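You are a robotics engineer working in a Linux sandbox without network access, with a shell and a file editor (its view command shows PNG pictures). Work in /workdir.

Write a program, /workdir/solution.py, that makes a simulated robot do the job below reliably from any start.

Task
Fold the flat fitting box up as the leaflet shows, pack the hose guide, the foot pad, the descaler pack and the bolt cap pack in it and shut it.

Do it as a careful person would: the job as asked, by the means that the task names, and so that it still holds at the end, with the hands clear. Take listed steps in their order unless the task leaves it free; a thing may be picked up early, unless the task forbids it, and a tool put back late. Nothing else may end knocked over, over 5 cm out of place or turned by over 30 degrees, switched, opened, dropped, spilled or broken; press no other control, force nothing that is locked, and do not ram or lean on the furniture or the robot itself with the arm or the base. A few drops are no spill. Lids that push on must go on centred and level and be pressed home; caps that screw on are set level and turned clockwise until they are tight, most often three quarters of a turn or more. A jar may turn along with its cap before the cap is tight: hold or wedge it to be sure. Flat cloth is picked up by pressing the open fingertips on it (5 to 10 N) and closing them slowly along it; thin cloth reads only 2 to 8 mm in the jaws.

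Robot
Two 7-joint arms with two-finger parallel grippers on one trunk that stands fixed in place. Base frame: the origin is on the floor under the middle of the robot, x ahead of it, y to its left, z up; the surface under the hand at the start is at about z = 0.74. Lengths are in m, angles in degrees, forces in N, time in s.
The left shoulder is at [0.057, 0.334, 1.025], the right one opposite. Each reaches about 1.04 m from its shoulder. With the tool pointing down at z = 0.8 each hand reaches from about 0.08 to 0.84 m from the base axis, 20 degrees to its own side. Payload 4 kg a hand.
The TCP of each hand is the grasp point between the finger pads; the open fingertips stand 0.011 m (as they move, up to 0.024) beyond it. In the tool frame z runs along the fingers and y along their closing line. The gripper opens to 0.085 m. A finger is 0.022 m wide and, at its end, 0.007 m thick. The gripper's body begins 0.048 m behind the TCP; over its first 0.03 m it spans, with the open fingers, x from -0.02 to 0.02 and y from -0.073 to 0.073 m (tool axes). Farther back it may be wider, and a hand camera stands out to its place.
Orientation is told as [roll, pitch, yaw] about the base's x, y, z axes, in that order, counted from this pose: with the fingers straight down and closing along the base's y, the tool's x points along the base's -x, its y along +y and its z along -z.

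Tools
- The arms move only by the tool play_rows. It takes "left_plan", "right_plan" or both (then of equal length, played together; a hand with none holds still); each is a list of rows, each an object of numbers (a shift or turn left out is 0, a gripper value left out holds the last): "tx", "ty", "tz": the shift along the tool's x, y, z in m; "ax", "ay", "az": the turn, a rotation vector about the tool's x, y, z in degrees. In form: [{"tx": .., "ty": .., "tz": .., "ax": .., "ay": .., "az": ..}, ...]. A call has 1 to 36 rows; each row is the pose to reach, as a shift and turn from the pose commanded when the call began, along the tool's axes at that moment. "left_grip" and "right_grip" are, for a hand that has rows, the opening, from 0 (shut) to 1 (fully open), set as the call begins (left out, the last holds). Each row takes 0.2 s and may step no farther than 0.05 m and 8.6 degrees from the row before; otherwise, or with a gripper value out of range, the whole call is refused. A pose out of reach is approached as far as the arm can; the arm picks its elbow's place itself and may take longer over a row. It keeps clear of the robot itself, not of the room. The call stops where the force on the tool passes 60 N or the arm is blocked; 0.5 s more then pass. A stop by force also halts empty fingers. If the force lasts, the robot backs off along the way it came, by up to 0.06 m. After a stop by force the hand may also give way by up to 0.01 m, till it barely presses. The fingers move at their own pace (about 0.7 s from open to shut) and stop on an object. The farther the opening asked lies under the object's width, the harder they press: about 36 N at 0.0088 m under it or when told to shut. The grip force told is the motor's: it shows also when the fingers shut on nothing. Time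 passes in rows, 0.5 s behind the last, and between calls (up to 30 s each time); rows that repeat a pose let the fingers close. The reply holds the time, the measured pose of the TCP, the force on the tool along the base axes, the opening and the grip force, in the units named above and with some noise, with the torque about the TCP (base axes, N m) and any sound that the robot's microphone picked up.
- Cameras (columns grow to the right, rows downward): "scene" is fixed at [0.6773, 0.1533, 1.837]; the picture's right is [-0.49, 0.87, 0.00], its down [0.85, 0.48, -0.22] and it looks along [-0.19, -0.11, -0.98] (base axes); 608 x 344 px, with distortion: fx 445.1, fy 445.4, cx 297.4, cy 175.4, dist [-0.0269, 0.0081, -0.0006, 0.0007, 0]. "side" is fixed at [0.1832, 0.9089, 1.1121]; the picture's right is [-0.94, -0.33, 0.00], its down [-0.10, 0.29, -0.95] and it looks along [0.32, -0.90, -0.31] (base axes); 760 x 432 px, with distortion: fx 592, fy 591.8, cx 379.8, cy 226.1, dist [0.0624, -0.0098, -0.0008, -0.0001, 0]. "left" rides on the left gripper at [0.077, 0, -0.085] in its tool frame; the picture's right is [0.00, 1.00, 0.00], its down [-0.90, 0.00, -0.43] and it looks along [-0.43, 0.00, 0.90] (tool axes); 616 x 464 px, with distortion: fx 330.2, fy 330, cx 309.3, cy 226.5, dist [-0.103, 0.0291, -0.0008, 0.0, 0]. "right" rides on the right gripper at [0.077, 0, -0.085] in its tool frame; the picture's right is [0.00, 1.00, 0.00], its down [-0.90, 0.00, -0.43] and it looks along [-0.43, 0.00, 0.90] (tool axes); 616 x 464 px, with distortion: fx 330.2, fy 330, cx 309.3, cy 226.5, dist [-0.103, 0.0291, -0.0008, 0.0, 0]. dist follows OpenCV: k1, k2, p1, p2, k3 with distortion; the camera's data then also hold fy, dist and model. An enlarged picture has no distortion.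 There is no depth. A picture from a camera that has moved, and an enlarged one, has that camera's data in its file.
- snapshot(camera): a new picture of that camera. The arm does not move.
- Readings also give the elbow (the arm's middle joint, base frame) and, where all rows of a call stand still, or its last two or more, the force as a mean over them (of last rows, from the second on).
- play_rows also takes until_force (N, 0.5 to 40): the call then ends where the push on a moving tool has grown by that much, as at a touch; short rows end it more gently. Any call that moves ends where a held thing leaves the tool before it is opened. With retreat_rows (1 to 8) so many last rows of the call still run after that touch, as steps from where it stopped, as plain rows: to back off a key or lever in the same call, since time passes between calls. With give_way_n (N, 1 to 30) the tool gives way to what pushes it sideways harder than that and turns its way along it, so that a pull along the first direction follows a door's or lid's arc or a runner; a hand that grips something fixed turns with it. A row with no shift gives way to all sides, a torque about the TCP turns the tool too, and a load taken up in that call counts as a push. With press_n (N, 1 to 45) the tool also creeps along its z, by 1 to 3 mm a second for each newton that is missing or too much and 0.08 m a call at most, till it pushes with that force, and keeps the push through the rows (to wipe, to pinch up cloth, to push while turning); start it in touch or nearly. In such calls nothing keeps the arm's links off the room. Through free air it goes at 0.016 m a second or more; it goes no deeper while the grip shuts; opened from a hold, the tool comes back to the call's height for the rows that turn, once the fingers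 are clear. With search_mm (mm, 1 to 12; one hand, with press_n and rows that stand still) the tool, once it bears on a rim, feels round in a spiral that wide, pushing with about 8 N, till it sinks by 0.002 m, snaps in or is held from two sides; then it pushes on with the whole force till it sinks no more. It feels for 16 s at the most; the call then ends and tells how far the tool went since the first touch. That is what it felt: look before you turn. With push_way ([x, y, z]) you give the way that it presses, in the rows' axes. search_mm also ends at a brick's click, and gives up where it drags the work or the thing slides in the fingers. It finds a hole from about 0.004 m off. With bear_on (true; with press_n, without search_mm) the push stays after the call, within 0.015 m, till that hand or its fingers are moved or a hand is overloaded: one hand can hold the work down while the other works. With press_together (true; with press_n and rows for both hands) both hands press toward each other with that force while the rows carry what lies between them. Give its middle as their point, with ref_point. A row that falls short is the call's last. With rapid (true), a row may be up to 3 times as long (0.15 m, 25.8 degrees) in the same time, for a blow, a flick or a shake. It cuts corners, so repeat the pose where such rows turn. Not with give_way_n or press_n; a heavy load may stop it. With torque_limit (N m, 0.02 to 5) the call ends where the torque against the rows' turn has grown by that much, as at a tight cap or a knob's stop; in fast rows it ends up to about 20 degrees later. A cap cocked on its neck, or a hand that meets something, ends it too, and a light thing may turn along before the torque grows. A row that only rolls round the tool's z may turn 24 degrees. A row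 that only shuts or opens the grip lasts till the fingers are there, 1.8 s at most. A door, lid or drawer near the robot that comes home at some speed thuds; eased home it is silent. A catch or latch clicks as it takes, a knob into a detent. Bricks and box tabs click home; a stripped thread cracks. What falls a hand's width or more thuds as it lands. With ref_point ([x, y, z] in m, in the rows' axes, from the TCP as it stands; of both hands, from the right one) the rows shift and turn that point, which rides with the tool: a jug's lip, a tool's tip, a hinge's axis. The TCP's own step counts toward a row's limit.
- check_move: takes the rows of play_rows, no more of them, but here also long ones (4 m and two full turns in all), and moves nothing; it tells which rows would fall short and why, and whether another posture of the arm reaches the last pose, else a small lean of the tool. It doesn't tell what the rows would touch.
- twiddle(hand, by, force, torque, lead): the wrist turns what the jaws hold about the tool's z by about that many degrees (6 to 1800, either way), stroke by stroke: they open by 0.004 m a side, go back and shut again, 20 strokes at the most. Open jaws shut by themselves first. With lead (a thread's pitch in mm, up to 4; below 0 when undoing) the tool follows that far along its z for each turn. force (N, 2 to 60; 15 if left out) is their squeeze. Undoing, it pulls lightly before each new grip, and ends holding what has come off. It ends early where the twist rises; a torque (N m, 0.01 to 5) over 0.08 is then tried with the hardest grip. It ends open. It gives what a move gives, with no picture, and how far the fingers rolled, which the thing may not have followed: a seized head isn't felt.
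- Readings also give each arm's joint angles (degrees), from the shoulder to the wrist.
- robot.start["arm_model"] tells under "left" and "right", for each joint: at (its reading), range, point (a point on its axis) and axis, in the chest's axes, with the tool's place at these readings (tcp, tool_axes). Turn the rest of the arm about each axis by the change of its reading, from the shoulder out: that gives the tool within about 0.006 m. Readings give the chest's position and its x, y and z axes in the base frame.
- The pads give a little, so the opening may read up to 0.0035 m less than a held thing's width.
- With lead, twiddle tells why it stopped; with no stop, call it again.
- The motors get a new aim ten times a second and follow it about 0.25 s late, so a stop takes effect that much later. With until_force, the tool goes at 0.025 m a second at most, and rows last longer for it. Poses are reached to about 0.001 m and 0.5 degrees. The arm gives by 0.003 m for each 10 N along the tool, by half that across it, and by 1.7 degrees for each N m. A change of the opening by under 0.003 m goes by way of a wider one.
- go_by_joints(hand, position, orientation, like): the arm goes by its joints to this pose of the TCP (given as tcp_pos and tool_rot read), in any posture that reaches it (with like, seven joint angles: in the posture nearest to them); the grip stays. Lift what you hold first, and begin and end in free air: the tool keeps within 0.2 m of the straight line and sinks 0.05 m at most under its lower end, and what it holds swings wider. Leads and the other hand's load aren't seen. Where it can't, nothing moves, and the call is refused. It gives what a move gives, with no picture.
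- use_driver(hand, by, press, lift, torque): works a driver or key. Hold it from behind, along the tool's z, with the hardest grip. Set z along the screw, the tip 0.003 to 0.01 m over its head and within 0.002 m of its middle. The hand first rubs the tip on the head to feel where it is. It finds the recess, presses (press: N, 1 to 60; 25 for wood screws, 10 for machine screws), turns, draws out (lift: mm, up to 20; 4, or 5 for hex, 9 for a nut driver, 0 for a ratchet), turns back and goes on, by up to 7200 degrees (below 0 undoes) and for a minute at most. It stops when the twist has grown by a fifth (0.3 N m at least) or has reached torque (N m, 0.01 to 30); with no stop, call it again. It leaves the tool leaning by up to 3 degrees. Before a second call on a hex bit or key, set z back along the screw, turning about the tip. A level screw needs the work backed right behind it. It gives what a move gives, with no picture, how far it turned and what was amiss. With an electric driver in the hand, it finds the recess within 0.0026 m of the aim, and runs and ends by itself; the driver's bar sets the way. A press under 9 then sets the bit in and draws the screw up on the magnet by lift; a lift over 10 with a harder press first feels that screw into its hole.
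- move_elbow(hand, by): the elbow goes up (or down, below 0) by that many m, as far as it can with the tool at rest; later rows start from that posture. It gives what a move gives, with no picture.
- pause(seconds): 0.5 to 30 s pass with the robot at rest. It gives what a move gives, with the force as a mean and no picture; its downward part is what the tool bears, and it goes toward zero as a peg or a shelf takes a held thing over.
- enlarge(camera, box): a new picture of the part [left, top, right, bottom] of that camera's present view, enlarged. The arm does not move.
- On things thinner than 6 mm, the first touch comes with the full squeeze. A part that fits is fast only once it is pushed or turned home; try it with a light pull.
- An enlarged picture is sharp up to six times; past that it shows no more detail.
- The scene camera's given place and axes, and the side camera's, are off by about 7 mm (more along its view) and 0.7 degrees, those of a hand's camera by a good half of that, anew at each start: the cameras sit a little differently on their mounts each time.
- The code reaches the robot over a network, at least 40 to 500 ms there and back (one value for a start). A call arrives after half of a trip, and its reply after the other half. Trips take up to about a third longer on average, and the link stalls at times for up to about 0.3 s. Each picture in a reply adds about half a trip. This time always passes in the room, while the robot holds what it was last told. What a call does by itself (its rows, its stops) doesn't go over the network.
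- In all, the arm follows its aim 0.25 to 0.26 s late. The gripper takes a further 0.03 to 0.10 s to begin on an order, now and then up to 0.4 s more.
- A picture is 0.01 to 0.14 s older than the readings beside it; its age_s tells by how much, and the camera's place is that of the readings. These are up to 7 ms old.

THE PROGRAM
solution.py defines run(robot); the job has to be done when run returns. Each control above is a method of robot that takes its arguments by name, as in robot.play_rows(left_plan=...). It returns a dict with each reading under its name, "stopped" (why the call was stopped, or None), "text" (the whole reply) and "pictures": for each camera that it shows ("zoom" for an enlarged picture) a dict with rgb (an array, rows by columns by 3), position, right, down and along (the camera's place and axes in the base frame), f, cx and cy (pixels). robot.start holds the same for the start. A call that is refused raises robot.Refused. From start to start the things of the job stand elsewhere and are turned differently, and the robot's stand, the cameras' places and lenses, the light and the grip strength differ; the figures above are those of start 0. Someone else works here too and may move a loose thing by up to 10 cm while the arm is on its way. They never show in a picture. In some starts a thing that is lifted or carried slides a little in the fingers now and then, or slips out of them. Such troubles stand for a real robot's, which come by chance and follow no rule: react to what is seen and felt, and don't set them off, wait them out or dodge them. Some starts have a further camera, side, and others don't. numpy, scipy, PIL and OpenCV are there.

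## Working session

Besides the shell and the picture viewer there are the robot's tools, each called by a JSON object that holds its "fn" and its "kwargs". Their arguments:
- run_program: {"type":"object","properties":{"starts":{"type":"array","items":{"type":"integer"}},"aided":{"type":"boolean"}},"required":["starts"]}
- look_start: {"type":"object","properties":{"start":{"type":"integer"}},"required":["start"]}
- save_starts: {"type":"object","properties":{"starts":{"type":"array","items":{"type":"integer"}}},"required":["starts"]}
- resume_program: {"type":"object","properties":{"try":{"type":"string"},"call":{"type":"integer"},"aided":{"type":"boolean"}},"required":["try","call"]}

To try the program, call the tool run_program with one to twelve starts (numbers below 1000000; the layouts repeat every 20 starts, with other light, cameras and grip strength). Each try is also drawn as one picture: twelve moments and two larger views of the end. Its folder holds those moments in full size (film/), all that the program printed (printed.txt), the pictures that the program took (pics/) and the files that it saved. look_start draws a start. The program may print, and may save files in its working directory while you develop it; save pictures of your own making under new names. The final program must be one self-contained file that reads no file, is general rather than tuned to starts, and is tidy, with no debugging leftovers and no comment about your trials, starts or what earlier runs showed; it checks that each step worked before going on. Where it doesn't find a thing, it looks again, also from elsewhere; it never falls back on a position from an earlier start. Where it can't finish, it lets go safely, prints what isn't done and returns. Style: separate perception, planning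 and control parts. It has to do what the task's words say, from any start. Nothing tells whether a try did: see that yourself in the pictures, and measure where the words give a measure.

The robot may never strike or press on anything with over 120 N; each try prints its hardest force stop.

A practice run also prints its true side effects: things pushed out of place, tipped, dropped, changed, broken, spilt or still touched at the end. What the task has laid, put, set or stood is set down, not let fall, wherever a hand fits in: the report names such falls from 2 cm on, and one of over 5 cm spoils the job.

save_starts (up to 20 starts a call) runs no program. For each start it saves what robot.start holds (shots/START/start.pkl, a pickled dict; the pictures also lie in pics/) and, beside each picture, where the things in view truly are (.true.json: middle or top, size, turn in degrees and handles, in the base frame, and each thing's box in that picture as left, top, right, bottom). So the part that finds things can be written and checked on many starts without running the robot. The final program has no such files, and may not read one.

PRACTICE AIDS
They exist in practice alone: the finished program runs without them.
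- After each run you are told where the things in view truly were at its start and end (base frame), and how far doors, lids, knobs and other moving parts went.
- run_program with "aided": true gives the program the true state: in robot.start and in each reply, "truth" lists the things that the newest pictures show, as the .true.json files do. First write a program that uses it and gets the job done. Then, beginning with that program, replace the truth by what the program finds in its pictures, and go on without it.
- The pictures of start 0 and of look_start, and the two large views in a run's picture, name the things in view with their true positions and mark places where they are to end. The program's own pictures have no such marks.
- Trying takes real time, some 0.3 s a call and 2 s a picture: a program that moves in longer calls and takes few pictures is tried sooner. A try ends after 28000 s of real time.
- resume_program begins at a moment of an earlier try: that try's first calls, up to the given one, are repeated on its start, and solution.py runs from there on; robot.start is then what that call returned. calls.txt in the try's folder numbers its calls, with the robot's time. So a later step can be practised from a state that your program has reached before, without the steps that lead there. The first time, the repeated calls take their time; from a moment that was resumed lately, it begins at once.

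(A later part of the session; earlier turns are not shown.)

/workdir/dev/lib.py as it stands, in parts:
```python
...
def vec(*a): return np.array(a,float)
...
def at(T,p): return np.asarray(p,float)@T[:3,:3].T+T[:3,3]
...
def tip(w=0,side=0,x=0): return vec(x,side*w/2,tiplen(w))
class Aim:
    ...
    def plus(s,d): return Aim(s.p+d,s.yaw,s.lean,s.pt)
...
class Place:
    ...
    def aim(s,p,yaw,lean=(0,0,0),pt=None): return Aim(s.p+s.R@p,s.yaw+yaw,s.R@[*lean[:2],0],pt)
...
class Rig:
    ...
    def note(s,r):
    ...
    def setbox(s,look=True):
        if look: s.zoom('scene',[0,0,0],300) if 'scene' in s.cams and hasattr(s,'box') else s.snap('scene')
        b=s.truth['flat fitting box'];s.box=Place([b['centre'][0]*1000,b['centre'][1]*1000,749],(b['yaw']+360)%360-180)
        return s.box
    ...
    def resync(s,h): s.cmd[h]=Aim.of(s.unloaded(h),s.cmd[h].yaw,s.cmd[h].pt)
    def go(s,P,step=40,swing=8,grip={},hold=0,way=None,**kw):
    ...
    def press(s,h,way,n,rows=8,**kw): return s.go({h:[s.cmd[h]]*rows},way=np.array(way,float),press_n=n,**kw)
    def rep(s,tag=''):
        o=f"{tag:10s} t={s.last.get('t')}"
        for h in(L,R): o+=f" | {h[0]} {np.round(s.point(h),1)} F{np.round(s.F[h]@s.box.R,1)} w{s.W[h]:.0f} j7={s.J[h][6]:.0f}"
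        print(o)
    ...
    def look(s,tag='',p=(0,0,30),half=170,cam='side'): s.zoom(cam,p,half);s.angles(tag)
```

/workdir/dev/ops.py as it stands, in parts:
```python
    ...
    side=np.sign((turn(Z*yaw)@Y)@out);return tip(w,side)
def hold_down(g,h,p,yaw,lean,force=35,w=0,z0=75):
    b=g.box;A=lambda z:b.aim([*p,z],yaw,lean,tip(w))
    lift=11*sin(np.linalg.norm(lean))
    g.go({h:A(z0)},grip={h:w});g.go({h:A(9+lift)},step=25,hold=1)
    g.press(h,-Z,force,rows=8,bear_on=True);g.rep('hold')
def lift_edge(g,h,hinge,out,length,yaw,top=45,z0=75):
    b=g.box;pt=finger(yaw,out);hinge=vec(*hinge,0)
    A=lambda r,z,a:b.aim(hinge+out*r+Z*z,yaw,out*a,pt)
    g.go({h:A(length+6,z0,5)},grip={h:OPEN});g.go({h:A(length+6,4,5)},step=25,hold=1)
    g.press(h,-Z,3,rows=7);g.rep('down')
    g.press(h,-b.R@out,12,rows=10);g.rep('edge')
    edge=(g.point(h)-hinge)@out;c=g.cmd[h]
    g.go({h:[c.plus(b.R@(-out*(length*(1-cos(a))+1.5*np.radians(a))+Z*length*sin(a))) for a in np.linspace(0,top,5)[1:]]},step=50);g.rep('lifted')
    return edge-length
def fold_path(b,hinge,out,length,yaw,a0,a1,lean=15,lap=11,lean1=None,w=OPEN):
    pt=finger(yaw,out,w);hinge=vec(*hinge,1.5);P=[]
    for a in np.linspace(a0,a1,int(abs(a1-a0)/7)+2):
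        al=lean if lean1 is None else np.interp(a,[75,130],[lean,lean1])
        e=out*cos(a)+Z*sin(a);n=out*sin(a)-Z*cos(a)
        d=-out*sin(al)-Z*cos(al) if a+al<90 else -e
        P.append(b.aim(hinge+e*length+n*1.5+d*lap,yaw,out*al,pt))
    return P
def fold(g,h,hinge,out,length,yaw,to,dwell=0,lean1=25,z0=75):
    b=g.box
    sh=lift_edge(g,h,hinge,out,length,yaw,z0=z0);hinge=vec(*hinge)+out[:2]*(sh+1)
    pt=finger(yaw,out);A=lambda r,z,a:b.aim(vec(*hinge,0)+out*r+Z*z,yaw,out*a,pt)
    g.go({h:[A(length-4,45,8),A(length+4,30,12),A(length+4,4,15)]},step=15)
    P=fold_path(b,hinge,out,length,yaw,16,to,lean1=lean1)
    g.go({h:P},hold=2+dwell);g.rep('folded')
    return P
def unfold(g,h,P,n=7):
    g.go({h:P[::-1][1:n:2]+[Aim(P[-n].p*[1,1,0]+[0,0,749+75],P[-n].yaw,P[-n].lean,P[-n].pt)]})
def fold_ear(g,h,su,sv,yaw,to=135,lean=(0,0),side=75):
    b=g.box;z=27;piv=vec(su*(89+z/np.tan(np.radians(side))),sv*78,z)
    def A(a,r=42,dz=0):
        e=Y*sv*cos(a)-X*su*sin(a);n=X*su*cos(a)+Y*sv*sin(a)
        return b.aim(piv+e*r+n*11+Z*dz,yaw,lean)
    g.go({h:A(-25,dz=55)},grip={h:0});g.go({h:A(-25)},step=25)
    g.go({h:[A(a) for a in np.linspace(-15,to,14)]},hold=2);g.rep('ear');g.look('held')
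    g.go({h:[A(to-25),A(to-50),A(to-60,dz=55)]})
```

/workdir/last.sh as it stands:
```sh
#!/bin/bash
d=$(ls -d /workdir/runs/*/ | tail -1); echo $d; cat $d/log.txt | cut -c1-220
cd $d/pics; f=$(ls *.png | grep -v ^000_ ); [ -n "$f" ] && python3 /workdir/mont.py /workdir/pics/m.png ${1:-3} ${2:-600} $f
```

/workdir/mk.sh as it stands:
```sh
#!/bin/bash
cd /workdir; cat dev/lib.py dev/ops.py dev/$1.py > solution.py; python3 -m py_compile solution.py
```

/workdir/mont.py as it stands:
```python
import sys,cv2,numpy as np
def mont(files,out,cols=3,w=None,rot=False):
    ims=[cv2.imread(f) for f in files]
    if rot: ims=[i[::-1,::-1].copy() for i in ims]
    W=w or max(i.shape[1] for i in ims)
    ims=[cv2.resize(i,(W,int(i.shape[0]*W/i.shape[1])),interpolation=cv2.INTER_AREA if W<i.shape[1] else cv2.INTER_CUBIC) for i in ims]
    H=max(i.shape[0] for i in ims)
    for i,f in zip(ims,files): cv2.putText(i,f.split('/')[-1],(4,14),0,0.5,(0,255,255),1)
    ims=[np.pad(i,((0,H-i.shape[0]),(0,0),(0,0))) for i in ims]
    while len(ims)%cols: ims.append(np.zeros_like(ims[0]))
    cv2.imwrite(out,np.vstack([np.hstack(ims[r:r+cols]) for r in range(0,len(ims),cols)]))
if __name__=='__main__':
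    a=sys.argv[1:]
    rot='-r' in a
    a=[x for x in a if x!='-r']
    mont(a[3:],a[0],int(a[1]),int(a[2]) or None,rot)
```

{"fn": "run_program", "kwargs": {"starts": [0], "aided": true}}

```text
start 0: the program crashed; ended at 37 s after 22 calls; force stops 0; side effects: fitbox is still touched; picture: runs/011_start0/film.png
truly, at the start (base frame, m): flat fitting box middle [0.544, 0.112, 0.75], turned -177.0 degrees; hose guide middle [0.635, 0.36, 0.757], turned -113.0 degrees; flat fitting box inside top [0.544, 0.11, 0.752], turned -177.0 degrees; foot pad middle [0.516, 0.437, 0.757], turned 99.0 degrees; descaler pack middle [0.615, -0.373, 0.757], turned -59.0 degrees; bolt cap pack middle [0.46, -0.355, 0.757], turned 102.0 degrees; flat fitting box inner wall middle [0.535, 0.279, 0.75], turned to -0.0 degrees (shut 90.0, open 0.0); flat fitting box wall top middle [0.537, 0.25, 0.75], turned to -0.0 degrees (shut 90.0, open 0.0); flat fitting box right front ear middle [0.423, 0.213, 0.75], turned to -0.0 degrees (shut 90.0, open 0.0); flat fitting box front wall middle [0.538, 0.22, 0.75], turned to -0.0 degrees (shut 90.0, open 0.0); flat fitting box right side middle [0.428, 0.106, 0.75], turned to -0.0 degrees (shut 90.0, open 0.0); flat fitting box left front ear middle [0.654, 0.225, 0.75], turned to -0.0 degrees (shut 90.0, open 0.0); flat fitting box right lid wing middle [0.45, -0.108, 0.75], turned to 0.0 degrees (shut 90.0, open 0.0); flat fitting box left side middle [0.659, 0.118, 0.75], turned to -0.0 degrees (shut 90.0, open 0.0); flat fitting box lid flap middle [0.56, -0.197, 0.75], turned to 0.0 degrees (shut 90.0, open 0.0); flat fitting box lid middle [0.555, -0.099, 0.75], turned to 0.0 degrees (shut 90.0, open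 0.0)
truly, at the end (base frame, m): flat fitting box middle [0.549, 0.111, 0.75], turned -176.0 degrees; hose guide middle [0.635, 0.36, 0.757], turned -113.0 degrees; flat fitting box inside top [0.549, 0.109, 0.752], turned -176.0 degrees; foot pad middle [0.516, 0.437, 0.757], turned 99.0 degrees; descaler pack middle [0.615, -0.373, 0.757], turned -59.0 degrees; bolt cap pack middle [0.46, -0.355, 0.757], turned 102.0 degrees; flat fitting box front wall middle [0.542, 0.219, 0.75], turned to 0.0 degrees (shut 90.0, open 0.0); fitting box kit board middle [0.637, 0.048, 0.744], turned -87.0 degrees; flat fitting box left side middle [0.665, 0.119, 0.75], turned to 0.0 degrees (shut 90.0, open 0.0); flat fitting box wall top middle [0.54, 0.249, 0.751], turned to -0.0 degrees (shut 90.0, open 0.0); flat fitting box left back ear middle [0.672, 0.012, 0.751], turned to 0.1 degrees (shut 90.0, open 0.0); flat fitting box right front ear middle [0.442, 0.211, 0.775], turned to 0.0 degrees (shut 90.0, open 0.0); flat fitting box back wall middle [0.557, 0.003, 0.75], turned to 0.0 degrees (shut 90.0, open 0.0); flat fitting box inner wall middle [0.538, 0.278, 0.751], turned to -0.0 degrees (shut 90.0, open 0.0); flat fitting box right side middle [0.45, 0.104, 0.775], turned to 66.5 degrees (shut 90.0, open 0.0); flat fitting box left front ear middle [0.657, 0.226, 0.751], turned to 0.0 degrees (shut 90.0, open 0.0)
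truly, parts that move: flat fitting box inner wall turns from 90 (shut) to 0 (open) degrees: -0 at the start, -0 to -0 on the way, -0 at the end; flat fitting box wall top turns from 90 (shut) to 0 (open) degrees: -0 at the start, -0 to -0 on the way, -0 at the end; flat fitting box right front ear turns from 90 (shut) to 0 (open) degrees: -0 at the start, -0 to -0 on the way, 0 at the end; flat fitting box front wall turns from 90 (shut) to 0 (open) degrees: -0 at the start, -0 to -0 on the way, 0 at the end; flat fitting box right side turns from 90 (shut) to 0 (open) degrees: -0 at the start, -0 to 129.4 on the way, 66.5 at the end; flat fitting box left front ear turns from 90 (shut) to 0 (open) degrees: -0 at the start, -0 to -0 on the way, 0 at the end; flat fitting box right lid wing turns from 90 (shut) to 0 (open) degrees: 0 at the start, 0 to 0 on the way, 0 at the end; flat fitting box left side turns from 90 (shut) to 0 (open) degrees: -0 at the start, -0 to 0.1 on the way, 0 at the end
Traceback (most recent call last):
  File "solution.py", line 179, in run
    P=fold(g,R,(89,-35),X,53,-90,130,dwell=28);g.look('held');unfold(g,R,P);g.look('free')
  File "solution.py", line 162, in fold
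    g.go({h:P},hold=2+dwell);g.rep('folded')
    ~~~~^^^^^^^^^^^^^^^^^^^^
  File "solution.py", line 94, in go
    r=s.note(s.r.play_rows(**args))
             ~~~~~~~~~~~~~^^^^^^^^
Refused: row 1 steps farther than a row can; nothing moved
```

```bash
/workdir/last.sh 4 450
```

```text
/workdir/runs/011_start0/
hold       t=7.4 | l [-1.3 45.7  4.4] F[-5.   3.6 22.6] w0 j7=146 | r [-100.7  -39.4  121.3] F[ 0.  -0.3  0.1] w85 j7=34
down       t=12.7 | l [-1.1 45.5  4.4] F[-7.1  4.9 34.5] w0 j7=146 | r [-148.2  -34.7    0.7] F[-0.   0.5  1.6] w85 j7=24
edge       t=15.3 | l [-0.3 45.3  4.2] F[-6.3  4.5 33.8] w0 j7=146 | r [-140.4  -35.5    0.6] F[-8.2 -1.4  5.9] w86 j7=27
lifted     t=16.6 | l [ 2.6 45.2  4.2] F[-2.1  4.  34.5] w0 j7=146 | r [-122.3  -37.3   35.3] F[-10.7  -3.4   4.1] w86 j7=30
folded     t=23.2 | l [ 2.9 45.   4.2] F[-1.6  2.8 33.7] w0 j7=146 | r [-57.5 -33.8  34. ] F[-3.2  1.2  1.1] w85 j7=12
    held right side=129;  box [ 4.9 -1.3  1. ] 1.0 0
    free right side=66;  box [ 4.9 -1.3  1. ] 1.0 0
down       t=30.7 | l [ 3.  44.8  4.2] F[-1.4  2.8 34. ] w0 j7=146 | r [143.2 -34.4   2.7] F[-0.4  0.1  1.7] w85 j7=56
edge       t=33.3 | l [ 3.  44.8  4.2] F[-1.2  2.7 34. ] w0 j7=146 | r [117.2 -35.3   3.4] F[2.7 0.3 3.7] w85 j7=52
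lifted     t=34.9 | l [ 3.  44.7  4.2] F[-0.6  2.8 34.6] w0 j7=146 | r [ 96.3 -34.7  35.3] F[ 0.3 -0.1  0.5] w85 j7=50
  SHORT right (np.float64(26.83744265391902), np.float64(7.302735506311052)) [34.0, 83.0, -18.0, 2.4, 13.8, 101.2, 57.5]
  SHORT right (np.float64(69.81326201427673), np.float64(16.803216327474487)) [34.0, 83.8, -18.2, 1.1, 13.5, 102.0, 57.8]
```

View /workdir/pics/m.png

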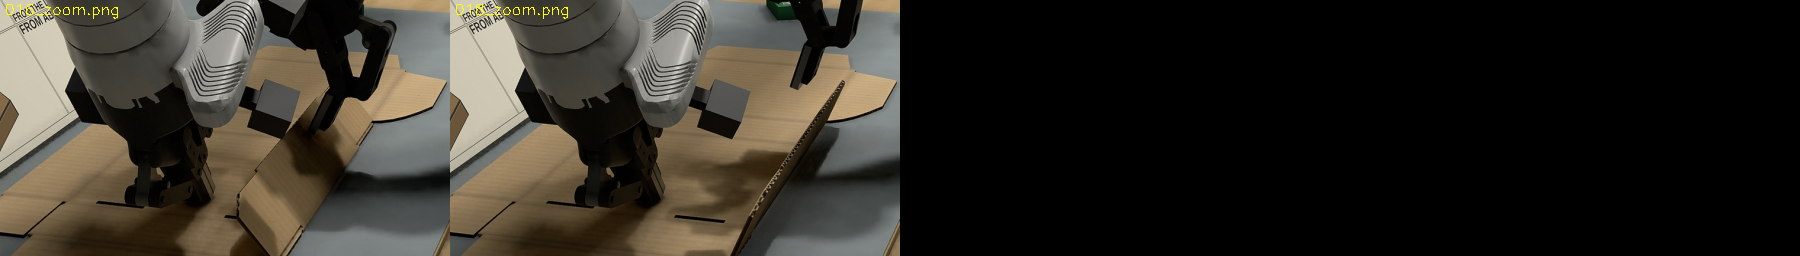

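```bash
cd /workdir; python3 - <<'EOF'
s=open('dev/ops.py').read()
s=s.replace("g.press(h,-Z,force,rows=8,bear_on=True);g.rep('hold')","g.press(h,-Z,force,rows=8,bear_on=True);g.rep('hold');g.holder=(h,at(g.meas[h],tip(w)))\ndef follow(g):\n    h,p=g.holder;q=at(g.meas[h],g.cmd[h].pt);g.box.p[:2]+=(q-p)[:2];g.holder=(h,q)\ndef let_go(g,h,z=90):\n    follow(g);g.go({h:g.cmd[h].plus(Z*z)})")
s=s.replace("sh=lift_edge(g,h,hinge,out,length,yaw,z0=z0);hinge=vec(*hinge)+out[:2]*(sh+1)","sh=lift_edge(g,h,hinge,out,length,yaw,z0=z0);follow(g)")
s=s.replace("[A(length-4,45,8),A(length+4,30,12),A(length+4,4,15)]","[A(length-4,45,6),A(length+4,30,7),A(length+4,4,8)]")
s=s.replace("P=fold_path(b,hinge,out,length,yaw,16,to,lean1=lean1)","P=fold_path(b,hinge,out,length,yaw,16,to,lean=8,lean1=lean1)")
s=s.replace("force=35","force=42")
open('dev/ops.py','w').write(s)
EOF
cat > dev/e1.py <<'EOF'
def run(robot):
    g=Rig(robot);g.setbox(False);b=g.box
    g.go({R:b.aim([0,-50,120],0,-Y*35),L:b.aim([100,40,120],90)},grip={R:0})
    hold_down(g,R,(0,-45),0,-Y*35)
    P=fold(g,L,(89,35),X,53,90,132,dwell=28);g.look('held');unfold(g,L,P);g.look('free')
    g.go({L:b.aim([0,90,130],0,Y*35)},grip={L:0});let_go(g,R)
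    g.go({R:b.aim([-100,-50,120],-90)})
    hold_down(g,L,(0,45),0,Y*35)
    P=fold(g,R,(-89,-35),-X,53,-90,132);g.look('held');unfold(g,R,P);g.look('free')
    follow(g)
    fold_ear(g,R,-1,-1,-90,lean=-Y*10);g.look('free')
    fold_ear(g,R,1,-1,-90,lean=-Y*10);g.look('free')
    g.go({R:b.aim([0,-90,130],0,-Y*35)});let_go(g,L)
    g.go({L:b.aim([100,120,120],90)})
    hold_down(g,R,(0,-35),0,-Y*30)
    fold_ear(g,L,1,1,90,lean=Y*10);g.look('free')
    fold_ear(g,L,-1,1,90,lean=Y*10);g.look('free')
    g.go({L:b.aim([0,200,100],0)},grip={L:85});g.look('end')
EOF
./mk.sh e1
```

```text
(no output)
```

{"fn": "run_program", "kwargs": {"starts": [0], "aided": true}}

```text
start 0: the program ran to its end; ended at 110 s after 63 calls; force stops 0; side effects: fitbox is still touched; picture: runs/012_start0/film.png
truly, at the start (base frame, m): flat fitting box middle [0.544, 0.112, 0.75], turned -177.0 degrees; hose guide middle [0.635, 0.36, 0.757], turned -113.0 degrees; flat fitting box inside top [0.544, 0.11, 0.752], turned -177.0 degrees; foot pad middle [0.516, 0.437, 0.757], turned 99.0 degrees; descaler pack middle [0.615, -0.373, 0.757], turned -59.0 degrees; bolt cap pack middle [0.46, -0.355, 0.757], turned 102.0 degrees; flat fitting box inner wall middle [0.535, 0.279, 0.75], turned to -0.0 degrees (shut 90.0, open 0.0); flat fitting box wall top middle [0.537, 0.25, 0.75], turned to -0.0 degrees (shut 90.0, open 0.0); flat fitting box right front ear middle [0.423, 0.213, 0.75], turned to -0.0 degrees (shut 90.0, open 0.0); flat fitting box front wall middle [0.538, 0.22, 0.75], turned to -0.0 degrees (shut 90.0, open 0.0); flat fitting box right side middle [0.428, 0.106, 0.75], turned to -0.0 degrees (shut 90.0, open 0.0); flat fitting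 box left front ear middle [0.654, 0.225, 0.75], turned to -0.0 degrees (shut 90.0, open 0.0); flat fitting box right lid wing middle [0.45, -0.108, 0.75], turned to 0.0 degrees (shut 90.0, open 0.0); flat fitting box left side middle [0.659, 0.118, 0.75], turned to -0.0 degrees (shut 90.0, open 0.0); flat fitting box lid flap middle [0.56, -0.197, 0.75], turned to 0.0 degrees (shut 90.0, open 0.0); flat fitting box lid middle [0.555, -0.099, 0.75], turned to 0.0 degrees (shut 90.0, open 0.0)
truly, at the end (base frame, m): flat fitting box middle [0.552, 0.117, 0.75], turned -175.0 degrees; hose guide middle [0.635, 0.36, 0.757], turned -113.0 degrees; flat fitting box inside top [0.552, 0.115, 0.752], turned -175.0 degrees; foot pad middle [0.516, 0.437, 0.757], turned 99.0 degrees; descaler pack middle [0.616, -0.373, 0.757], turned -59.0 degrees; bolt cap pack middle [0.46, -0.355, 0.757], turned 102.0 degrees; flat fitting box back wall middle [0.561, 0.009, 0.75], turned to 0.3 degrees (shut 90.0, open 0.0); flat fitting box left back ear middle [0.628, 0.038, 0.784], turned to 74.8 degrees (shut 90.0, open 0.0); fitting box kit board middle [0.638, 0.048, 0.744], turned -87.0 degrees; flat fitting box left side middle [0.647, 0.126, 0.776], turned to 74.3 degrees (shut 90.0, open 0.0); flat fitting box inner wall middle [0.537, 0.284, 0.751], turned to -0.0 degrees (shut 90.0, open 0.0); flat fitting box right side middle [0.437, 0.107, 0.755], turned to 9.1 degrees (shut 90.0, open 0.0); flat fitting box wall top middle [0.539, 0.255, 0.751], turned to 0.0 degrees (shut 90.0, open 0.0); flat fitting box right back ear middle [0.446, 0.0, 0.755], turned to 0.5 degrees (shut 90.0, open 0.0); flat fitting box left front ear middle [0.613, 0.209, 0.784], turned to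 73.8 degrees (shut 90.0, open 0.0); flat fitting box front wall middle [0.542, 0.225, 0.751], turned to 0.0 degrees (shut 90.0, open 0.0)
truly, parts that move: flat fitting box inner wall turns from 90 (shut) to 0 (open) degrees: -0 at the start, -0 to -0 on the way, -0 at the end; flat fitting box wall top turns from 90 (shut) to 0 (open) degrees: -0 at the start, -0 to -0 on the way, 0 at the end; flat fitting box right front ear turns from 90 (shut) to 0 (open) degrees: -0 at the start, -0 to -0 on the way, 0 at the end; flat fitting box front wall turns from 90 (shut) to 0 (open) degrees: -0 at the start, -0 to 0.1 on the way, 0 at the end; flat fitting box right side turns from 90 (shut) to 0 (open) degrees: -0 at the start, -0 to 41.4 on the way, 9.1 at the end; flat fitting box left front ear turns from 90 (shut) to 0 (open) degrees: -0 at the start, -0.1 to 142.8 on the way, 73.8 at the end; flat fitting box right lid wing turns from 90 (shut) to 0 (open) degrees: 0 at the start, 0 to 0 on the way, 0 at the end; flat fitting box left side turns from 90 (shut) to 0 (open) degrees: -0 at the start, -0 to 134.2 on the way, 74.3 at the end
```

```bash
/workdir/last.sh 4 450
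```

```text
/workdir/runs/012_start0/
hold       t=7.7 | l [ 99.3  38.7 121.7] F[-0.1 -0.2  0. ] w85 j7=54 | r [ -0.9 -43.3   4.3] F[-6.4 -6.1 23.9] w0 j7=147
down       t=12.9 | l [148.8  34.4   0.3] F[-0.   0.2  1.5] w86 j7=54 | r [ -0.1 -42.3   4.4] F[-9.3 -8.3 41.9] w0 j7=147
edge       t=15.5 | l [142.   35.4   1.5] F[ 9.7 -0.9  0.6] w86 j7=53 | r [  0.2 -41.8   4.3] F[-8.9 -7.6 41.7] w0 j7=147
lifted     t=16.8 | l [124.1  36.3  39.4] F[8.6 0.9 4.2] w86 j7=52 | r [  0.1 -41.3   4.3] F[-8.8 -6.6 42.3] w0 j7=147
folded     t=29.4 | l [58.5 35.1 34.3] F[3.3 0.5 0.6] w85 j7=58 | r [  0.  -42.    4.1] F[-6.7 -4.4 40.3] w0 j7=147
    held left side=134;  box [1.1 1.9 1. ] 1.0 0
    free left side=78;  box [1.1 1.9 1. ] 1.0 0
  SHORT right (np.float64(20.88725364943987), np.float64(0.2828426406755692)) [-4.5, 60.8, -53.3, 84.7, 21.0, 35.5, 144.0]
hold       t=44.0 | l [-4.9 44.9  4.4] F[-5.6  4.7 26.3] w0 j7=142 | r [-102.9  -51.5  121.7] F[ 0.   0.2 -0.2] w0 j7=43
down       t=49.2 | l [-4.5 44.7  4.4] F[-8.7  7.4 43.6] w0 j7=142 | r [-149.1  -36.3    0.6] F[-0.5 -0.2  1.6] w86 j7=35
edge       t=51.8 | l [-4.4 44.6  4.2] F[-8.   7.1 43.1] w0 j7=142 | r [-142.   -35.9    0.3] F[-8.4 -1.2  6. ] w86 j7=37
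lifted     t=53.2 | l [-2.3 44.   4.2] F[-4.8  4.5 41.9] w0 j7=142 | r [-125.6  -37.8   35.4] F[-9.5 -3.8  4.6] w86 j7=39
folded     t=59.4 | l [-4.7 44.6  4.2] F[-4.3  4.5 42. ] w0 j7=142 | r [-55.  -35.6  32.2] F[ 0.  -0.1 -0.1] w85 j7=23
    held right side=9; left side=78;  box [-1.5 -1.8  1. ] 1.0 0
    free right side=9; left side=78;  box [-1.5 -1.8  1. ] 1.0 0
ear        t=67.5 | l [-4.8 44.6  4.4] F[-3.9  4.2 41.5] w0 j7=142 | r [-52.1 -58.1  24.9] F[-0.3  0.5  0.1] w0 j7=52
    held right side=9; left side=78;  box [-0.9 -1.5  1. ] 1.0 0
    free right side=9; left side=78;  box [-0.9 -1.5  1. ] 1.0 0
ear        t=76.1 | l [-4.6 44.2  4.5] F[-3.2  3.2 41.4] w0 j7=142 | r [ 65.5 -57.3  23.8] F[-0.5 -0.4  0.6] w0 j7=59
    held right side=9; left side=72; left back ear=144;  box [-0.9 -1.5  1. ] 1.0 0
    free right side=9; left side=72; left back ear=75;  box [-0.9 -2.5  1. ] 1.0 0
  SHORT left (np.float64(15.64416043700808), np.float64(0.19999999999999976)) [-40.3, 67.1, -72.7, 99.5, 40.7, 44.3, 141.0]
hold       t=90.3 | l [100.  120.3 121.7] F[-0.2  0.1 -0. ] w0 j7=61 | r [  7.6 -35.2   3.5] F[-7.4 -6.9 26. ] w0 j7=144
ear        t=97.0 | l [58.5 56.9 26.2] F[0.  0.7 0.5] w0 j7=57 | r [  9.3 -33.9   3.5] F[-8.6 -7.2 40. ] w0 j7=145
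    held right side=9; left front ear=143; left side=75; left back ear=75;  box [-0.2  2.2  1. ] 2.0 0
    free right side=9; left front ear=74; left side=74; left back ear=75;  box [-0.2  2.2  1. ] 2.0 0
ear        t=105.3 | l [-58.5  57.5  25.7] F[-0.  -0.4  0.2] w0 j7=49 | r [ 10.9 -32.5   3.7] F[-6.6 -5.2 40.3] w0 j7=145
    held right side=9; left front ear=74; left side=74; left back ear=75;  box [0.8 3.2 1. ] 2.0 0
    free right side=9; left side=74; left back ear=75;  box [0.8 3.2 1. ] 2.0 0
    end right side=9; left front ear=74; left side=74; left back ear=75;  box [1.8 3.1 1. ] 2.0 0
```

View /workdir/pics/m.png

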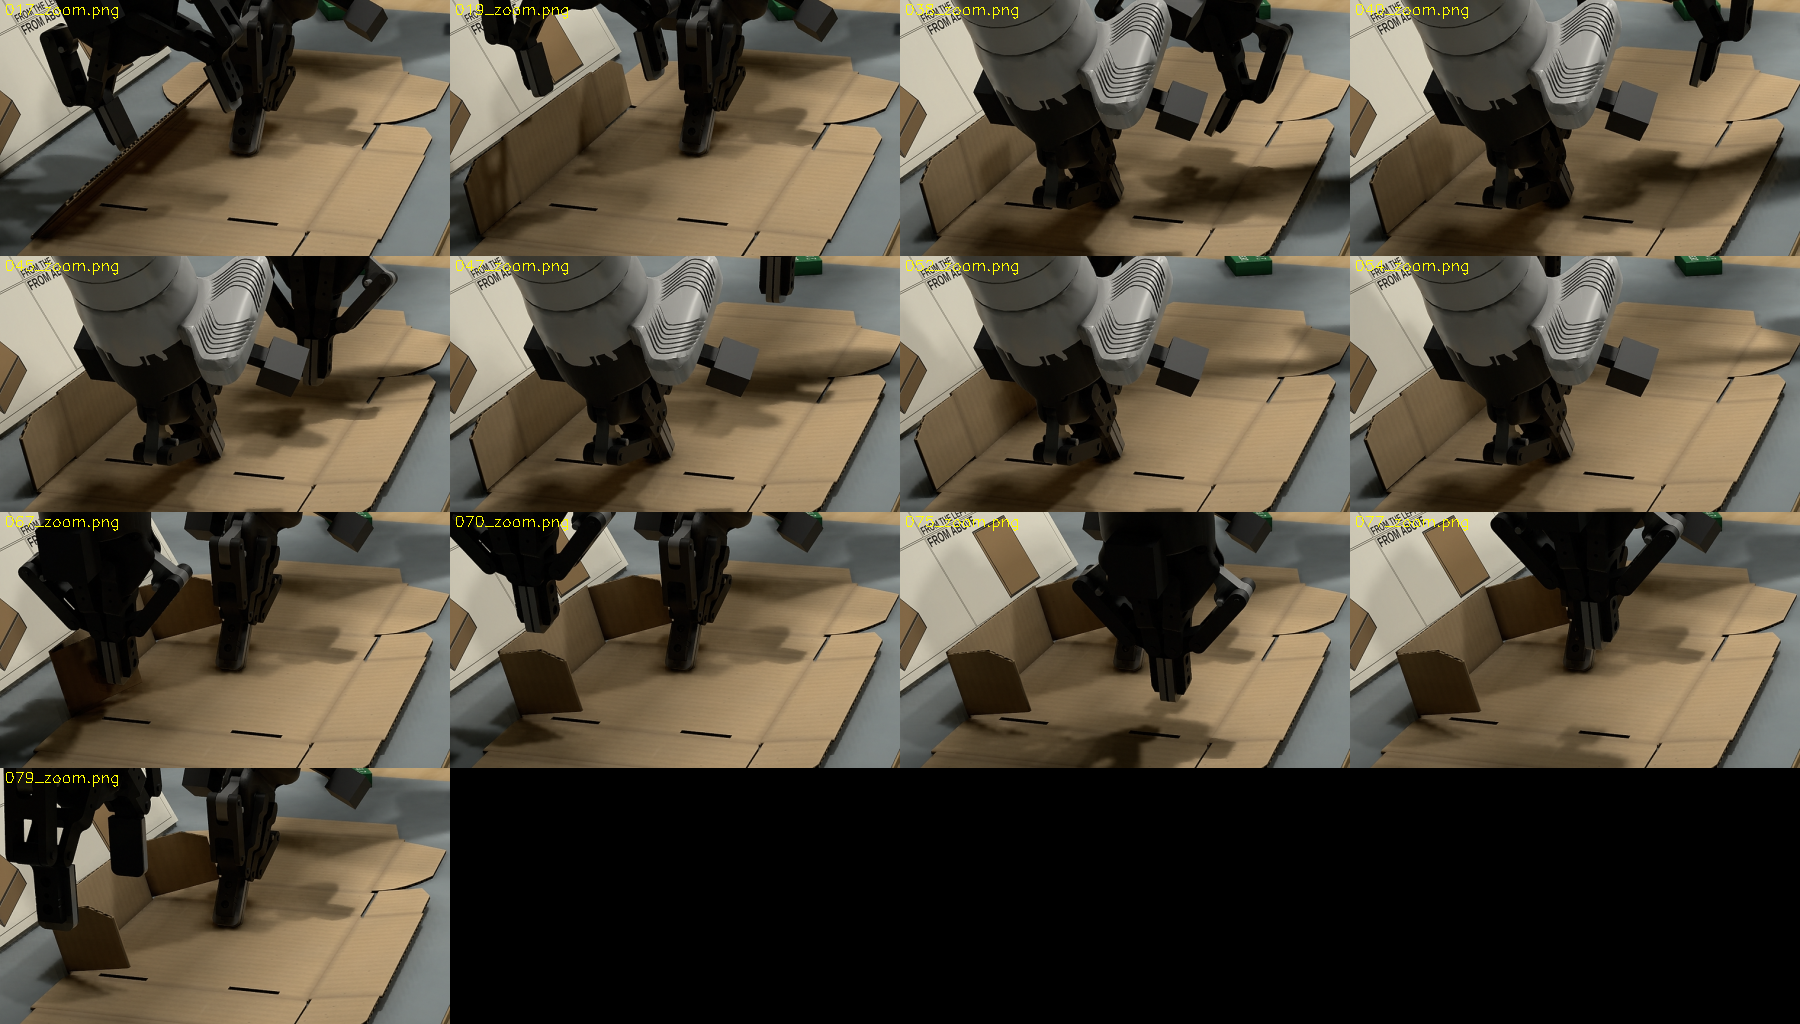

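```bash
cd /workdir; python3 - <<'EOF'
s=open('dev/ops.py').read()
s=s.replace("follow(g);g.go({h:g.cmd[h].plus(Z*z)})","g.go({h:g.cmd[h].plus(Z*35)},hold=1);g.resync(h);g.go({h:g.cmd[h].plus(Z*(z-20))})")
s=s.replace("top=45,z0=75","top=62,z0=75").replace("np.linspace(0,top,5)[1:]]},step=50)","np.linspace(0,top,7)[1:]]},step=50,hold=3)")
s=s.replace("sh=lift_edge(g,h,hinge,out,length,yaw,z0=z0);follow(g)","sh=lift_edge(g,h,hinge,out,length,yaw,z0=z0);g.look('lifted')")
s=s.replace("g.go({h:[A(length-4,45,6),A(length+4,30,7),A(length+4,4,8)]},step=15)","g.go({h:[A(length-10,length,6),A(length+6,length-15,8),A(length+6,9,10)]},step=15);g.look('sprung')")
s=s.replace("P=fold_path(b,hinge,out,length,yaw,16,to,lean=8,lean1=lean1)","P=fold_path(b,hinge,out,length,yaw,24,to,lean=10,lap=13,lean1=lean1)")
s=s.replace("g.go({h:P},hold=2+dwell);g.rep('folded')","g.go({h:P},hold=3);g.rep('folded')\n    if dwell: g.note(g.r.pause(seconds=dwell));g.rep('dwelt')")
s=s.replace("g.rep('ear');g.look('held')","g.rep('ear');g.note(g.r.pause(seconds=dwell));g.rep('dwelt');g.look('held')").replace("side=75):","side=75,dwell=2):")
open('dev/ops.py','w').write(s)
EOF
cat > dev/e1.py <<'EOF'
def run(robot):
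    g=Rig(robot);g.setbox(False);b=g.box
    g.go({R:b.aim([0,-50,120],0,-Y*35),L:b.aim([100,40,120],90)},grip={R:0})
    hold_down(g,R,(0,-45),0,-Y*35)
    P=fold(g,L,(89,35),X,53,90,131,dwell=5);g.look('held');unfold(g,L,P);g.look('free')
    g.go({L:b.aim([0,90,130],0,Y*35)},grip={L:0});let_go(g,R)
    g.go({R:b.aim([-100,-50,120],-90)});b=g.setbox()
    hold_down(g,L,(0,45),0,Y*35)
    P=fold(g,R,(-89,-35),-X,53,-90,131,dwell=25);g.look('held');unfold(g,R,P);g.look('free')
    b=g.setbox(False)
    fold_ear(g,R,-1,-1,-90,lean=-Y*10,dwell=20);g.look('free')
    fold_ear(g,R,1,-1,-90,lean=-Y*10);g.look('free')
    g.go({R:b.aim([0,-90,130],0,-Y*35)});let_go(g,L)
    g.go({L:b.aim([100,120,120],90)});b=g.setbox()
    hold_down(g,R,(0,-35),0,-Y*30)
    fold_ear(g,L,1,1,90,lean=Y*10);g.look('free')
    fold_ear(g,L,-1,1,90,lean=Y*10);g.look('free')
    g.go({L:b.aim([0,200,100],0)},grip={L:85});g.look('end')
EOF
./mk.sh e1
```

```text
(no output)
```

{"fn": "run_program", "kwargs": {"starts": [0], "aided": true}}

```text
start 0: the program ran to its end; ended at 169 s after 76 calls; force stops 0; side effects: fitbox is still touched; picture: runs/013_start0/film.png
truly, at the start (base frame, m): flat fitting box middle [0.544, 0.112, 0.75], turned -177.0 degrees; hose guide middle [0.635, 0.36, 0.757], turned -113.0 degrees; flat fitting box inside top [0.544, 0.11, 0.752], turned -177.0 degrees; foot pad middle [0.516, 0.437, 0.757], turned 99.0 degrees; descaler pack middle [0.615, -0.373, 0.757], turned -59.0 degrees; bolt cap pack middle [0.46, -0.355, 0.757], turned 102.0 degrees; flat fitting box inner wall middle [0.535, 0.279, 0.75], turned to -0.0 degrees (shut 90.0, open 0.0); flat fitting box wall top middle [0.537, 0.25, 0.75], turned to -0.0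 degrees (shut 90.0, open 0.0); flat fitting box right front ear middle [0.423, 0.213, 0.75], turned to -0.0 degrees (shut 90.0, open 0.0); flat fitting box front wall middle [0.538, 0.22, 0.75], turned to -0.0 degrees (shut 90.0, open 0.0); flat fitting box right side middle [0.428, 0.106, 0.75], turned to -0.0 degrees (shut 90.0, open 0.0); flat fitting box left front ear middle [0.654, 0.225, 0.75], turned to -0.0 degrees (shut 90.0, open 0.0); flat fitting box right lid wing middle [0.45, -0.108, 0.75], turned to 0.0 degrees (shut 90.0, open 0.0); flat fitting box left side middle [0.659, 0.118, 0.75], turned to -0.0 degrees (shut 90.0, open 0.0); flat fitting box lid flap middle [0.56, -0.197, 0.75], turned to 0.0 degrees (shut 90.0, open 0.0); flat fitting box lid middle [0.555, -0.099, 0.75], turned to 0.0 degrees (shut 90.0, open 0.0)
truly, at the end (base frame, m): flat fitting box middle [0.552, 0.118, 0.75], turned -175.0 degrees; hose guide middle [0.635, 0.36, 0.757], turned -113.0 degrees; flat fitting box inside top [0.552, 0.116, 0.752], turned -175.0 degrees; foot pad middle [0.516, 0.437, 0.757], turned 99.0 degrees; descaler pack middle [0.616, -0.373, 0.757], turned -60.0 degrees; bolt cap pack middle [0.461, -0.355, 0.757], turned 102.0 degrees; flat fitting box back wall middle [0.562, 0.01, 0.75], turned to 0.3 degrees (shut 90.0, open 0.0); flat fitting box left back ear middle [0.627, 0.042, 0.783], turned to 81.3 degrees (shut 90.0, open 0.0); fitting box kit board middle [0.638, 0.048, 0.744], turned -87.0 degrees; flat fitting box right back ear middle [0.491, 0.028, 0.784], turned to 79.3 degrees (shut 90.0, open 0.0); flat fitting box left side middle [0.647, 0.127, 0.776], turned to 75.9 degrees (shut 90.0, open 0.0); flat fitting box right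 side middle [0.456, 0.109, 0.776], turned to 73.2 degrees (shut 90.0, open 0.0); flat fitting box inner wall middle [0.537, 0.285, 0.751], turned to -0.0 degrees (shut 90.0, open 0.0); flat fitting box wall top middle [0.54, 0.255, 0.751], turned to -0.0 degrees (shut 90.0, open 0.0); flat fitting box left front ear middle [0.612, 0.208, 0.783], turned to 78.6 degrees (shut 90.0, open 0.0); flat fitting box front wall middle [0.542, 0.226, 0.751], turned to 0.0 degrees (shut 90.0, open 0.0)
truly, parts that move: flat fitting box inner wall turns from 90 (shut) to 0 (open) degrees: -0 at the start, -0 to -0 on the way, -0 at the end; flat fitting box wall top turns from 90 (shut) to 0 (open) degrees: -0 at the start, -0 to -0 on the way, -0 at the end; flat fitting box right front ear turns from 90 (shut) to 0 (open) degrees: -0 at the start, -0 to 143.6 on the way, 80.8 at the end; flat fitting box front wall turns from 90 (shut) to 0 (open) degrees: -0 at the start, -0 to 0.1 on the way, 0 at the end; flat fitting box right side turns from 90 (shut) to 0 (open) degrees: -0 at the start, -0 to 131.1 on the way, 73.2 at the end; flat fitting box left front ear turns from 90 (shut) to 0 (open) degrees: -0 at the start, -0 to 140.1 on the way, 78.6 at the end; flat fitting box right lid wing turns from 90 (shut) to 0 (open) degrees: 0 at the start, 0 to 0 on the way, 0 at the end; flat fitting box left side turns from 90 (shut) to 0 (open) degrees: -0 at the start, -0 to 134.1 on the way, 75.9 at the end
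```

```bash
/workdir/last.sh 4 450; tail -3 /workdir/runs/013*/calls.txt
```

```text
/workdir/runs/013_start0/
hold       t=7.7 | l [ 99.   38.1 121.5] F[-0.  -0.   0.2] w85 j7=54 | r [ -1.2 -43.1   4.3] F[-6.6 -6.2 23.7] w0 j7=147
down       t=12.8 | l [149.1  34.6   0.6] F[-0.3  0.2  1.7] w86 j7=54 | r [ -0.1 -42.3   4.2] F[-9.7 -7.7 41.7] w0 j7=147
edge       t=15.4 | l [142.   35.8   2. ] F[ 9.6 -0.8  0.6] w86 j7=53 | r [ -0.  -41.7   4.3] F[-9.3 -7.  41.6] w0 j7=147
lifted     t=17.8 | l [109.5  36.4  49.5] F[5.2 1.  3.8] w86 j7=51 | r [  0.  -41.4   4.4] F[-8.6 -6.2 41.4] w0 j7=147
    lifted left side=68;  box [1.1 1.9 1. ] 1.0 0
    sprung left side=32;  box [1.2 2.9 1. ] 1.0 0
folded     t=24.4 | l [60.9 34.9 33.6] F[2.8 0.2 1.9] w85 j7=58 | r [  1.  -40.7   4.4] F[-7.3 -4.8 40.4] w0 j7=147
dwelt      t=30.0 | l [60.9 35.2 33.4] F[2.7 0.9 1.5] w85 j7=58 | r [  1.5 -40.4   4.4] F[-6.9 -4.3 40.2] w0 j7=147
    held left side=134;  box [2.2 2.9 1. ] 1.0 0
    free left side=78;  box [2.2 2.9 1. ] 1.0 0
  SHORT right (np.float64(20.164526496488385), np.float64(0.17315466812086744)) [-3.6, 65.5, -50.4, 86.2, 22.8, 29.8, 145.5]
hold       t=45.5 | l [-5.1 44.8  4.2] F[-6.4  5.5 27.2] w0 j7=141 | r [-102.1  -49.7  120.8] F[ 0.1  0.2 -0.1] w0 j7=42
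down       t=50.6 | l [-4.7 44.5  4.2] F[-9.3  7.3 42.1] w0 j7=141 | r [-145.9  -35.2    0.8] F[-0.  -0.1  1.7] w85 j7=35
edge       t=53.2 | l [-4.2 44.2  4.3] F[-8.1  6.6 41.4] w0 j7=141 | r [-139.9  -35.1    0.8] F[-9.1 -1.1  5.1] w85 j7=37
lifted     t=55.6 | l [-1.9 43.8  4.3] F[-4.5  4.5 40.2] w0 j7=141 | r [-106.5  -36.4   48.6] F[-7.2 -4.8  7.6] w85 j7=41
    lifted right side=65; left side=78;  box [ 4.  -0.3  1. ] 0.0 0
    sprung right side=31; left side=78;  box [ 4.  -0.3  1. ] 0.0 0
folded     t=62.3 | l [-1.6 43.6  4.4] F[-4.   4.6 39.8] w0 j7=141 | r [-58.4 -34.7  32.8] F[-3.7 -0.8  0.6] w85 j7=23
dwelt      t=87.8 | l [-0.5 42.8  4.4] F[-3.4  3.7 40.2] w0 j7=141 | r [-57.5 -35.3  32.6] F[-2.1 -0.9  1.6] w86 j7=23
    held right side=131; left side=78;  box [ 4.9 -1.3  1. ] 1.0 0
    free right side=78; left side=78;  box [ 4.9 -1.3  1. ] 1.0 0
ear        t=96.0 | l [-4.4 44.   4.4] F[-2.9  3.2 41.1] w0 j7=141 | r [-52.  -57.3  25.5] F[ 0.5 -0.3 -0.1] w0 j7=53
dwelt      t=116.6 | l [-4.2 43.7  4.5] F[-2.5  2.8 41. ] w0 j7=141 | r [-52.1 -57.3  25.3] F[ 0.2 -0.4  0.3] w0 j7=53
    held right side=79; left side=78; right back ear=133;  box [ 1.  -0.1  1. ] 0.0 0
    free right side=77; left side=78; right back ear=79;  box [ 1.  -0.1  1. ] 0.0 0
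ear        t=125.0 | l [-4.1 43.4  4.5] F[-1.8  2.4 40.5] w0 j7=141 | r [ 65.4 -57.2  24.5] F[-0.9  0.   0.4] w0 j7=60
dwelt      t=127.6 | l [-4.  43.4  4.5] F[-1.6  1.7 40.5] w0 j7=141 | r [ 65.5 -57.5  24.4] F[-0.5 -0.4  0.3] w0 j7=60
    held right side=77; left side=72; left back ear=144;  box [ 0.9 -1.1  1. ] 0.0 0
    free right side=77; left side=72; left back ear=81;  box [ 0.9 -1.1  1. ] 0.0 0
  SHORT left (np.float64(15.88994665660207), np.float64(0.3162277298936376)) [-38.9, 70.8, -66.9, 101.9, 45.0, 37.0, 140.1]
hold       t=143.2 | l [102.1 118.9 120.9] F[ 0.3  0.1 -0. ] w0 j7=59 | r [  7.9 -35.1   3.4] F[-7.6 -6.4 24.7] w0 j7=146
ear        t=150.1 | l [59.6 56.3 25.4] F[0.  0.7 0.3] w0 j7=54 | r [  9.8 -33.7   3.5] F[-8.  -7.2 40. ] w0 j7=146
dwelt      t=152.6 | l [59.8 56.5 25.5] F[-0.   0.4  0.2] w0 j7=54 | r [ 10.2 -33.3   3.5] F[-7.9 -6.9 39.6] w0 j7=146
    held right side=77; left front ear=140; left side=77; right back ear=79; left back ear=81;  box [3.3 2.7 1. ] 0.0 0
    free right side=77; left front ear=79; left side=76; right back ear=79; left back ear=81;  box [3.3 3.7 1. ] 0.0 0
ear        t=161.7 | l [-56.9  55.9  26.5] F[ 0.3  0.5 -0.1] w0 j7=47 | r [ 11.6 -32.5   3.4] F[-5.3 -4.5 39.3] w0 j7=146
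dwelt      t=164.2 | l [-57.   56.   26.4] F[0.4 0.1 0.4] w0 j7=47 | r [ 11.8 -32.4   3.4] F[-5.6 -4.5 39.7] w0 j7=146
    held right front ear=144; right side=74; left front ear=79; left side=76; right back ear=79; left back ear=81;  box [4.4 4.6 1. ] 0.0 0
    free right front ear=81; right side=73; left side=76; right back ear=79; left back ear=81;  box [4.4 4.6 1. ] 0.0 0
    end right side=73; left front ear=79; left side=76; right back ear=79; left back ear=81;  box [4.4 4.6 1. ] 0.0 0
74 166.0 s enlarge
75 169.0 s play_rows
76 169.1 s enlarge
```

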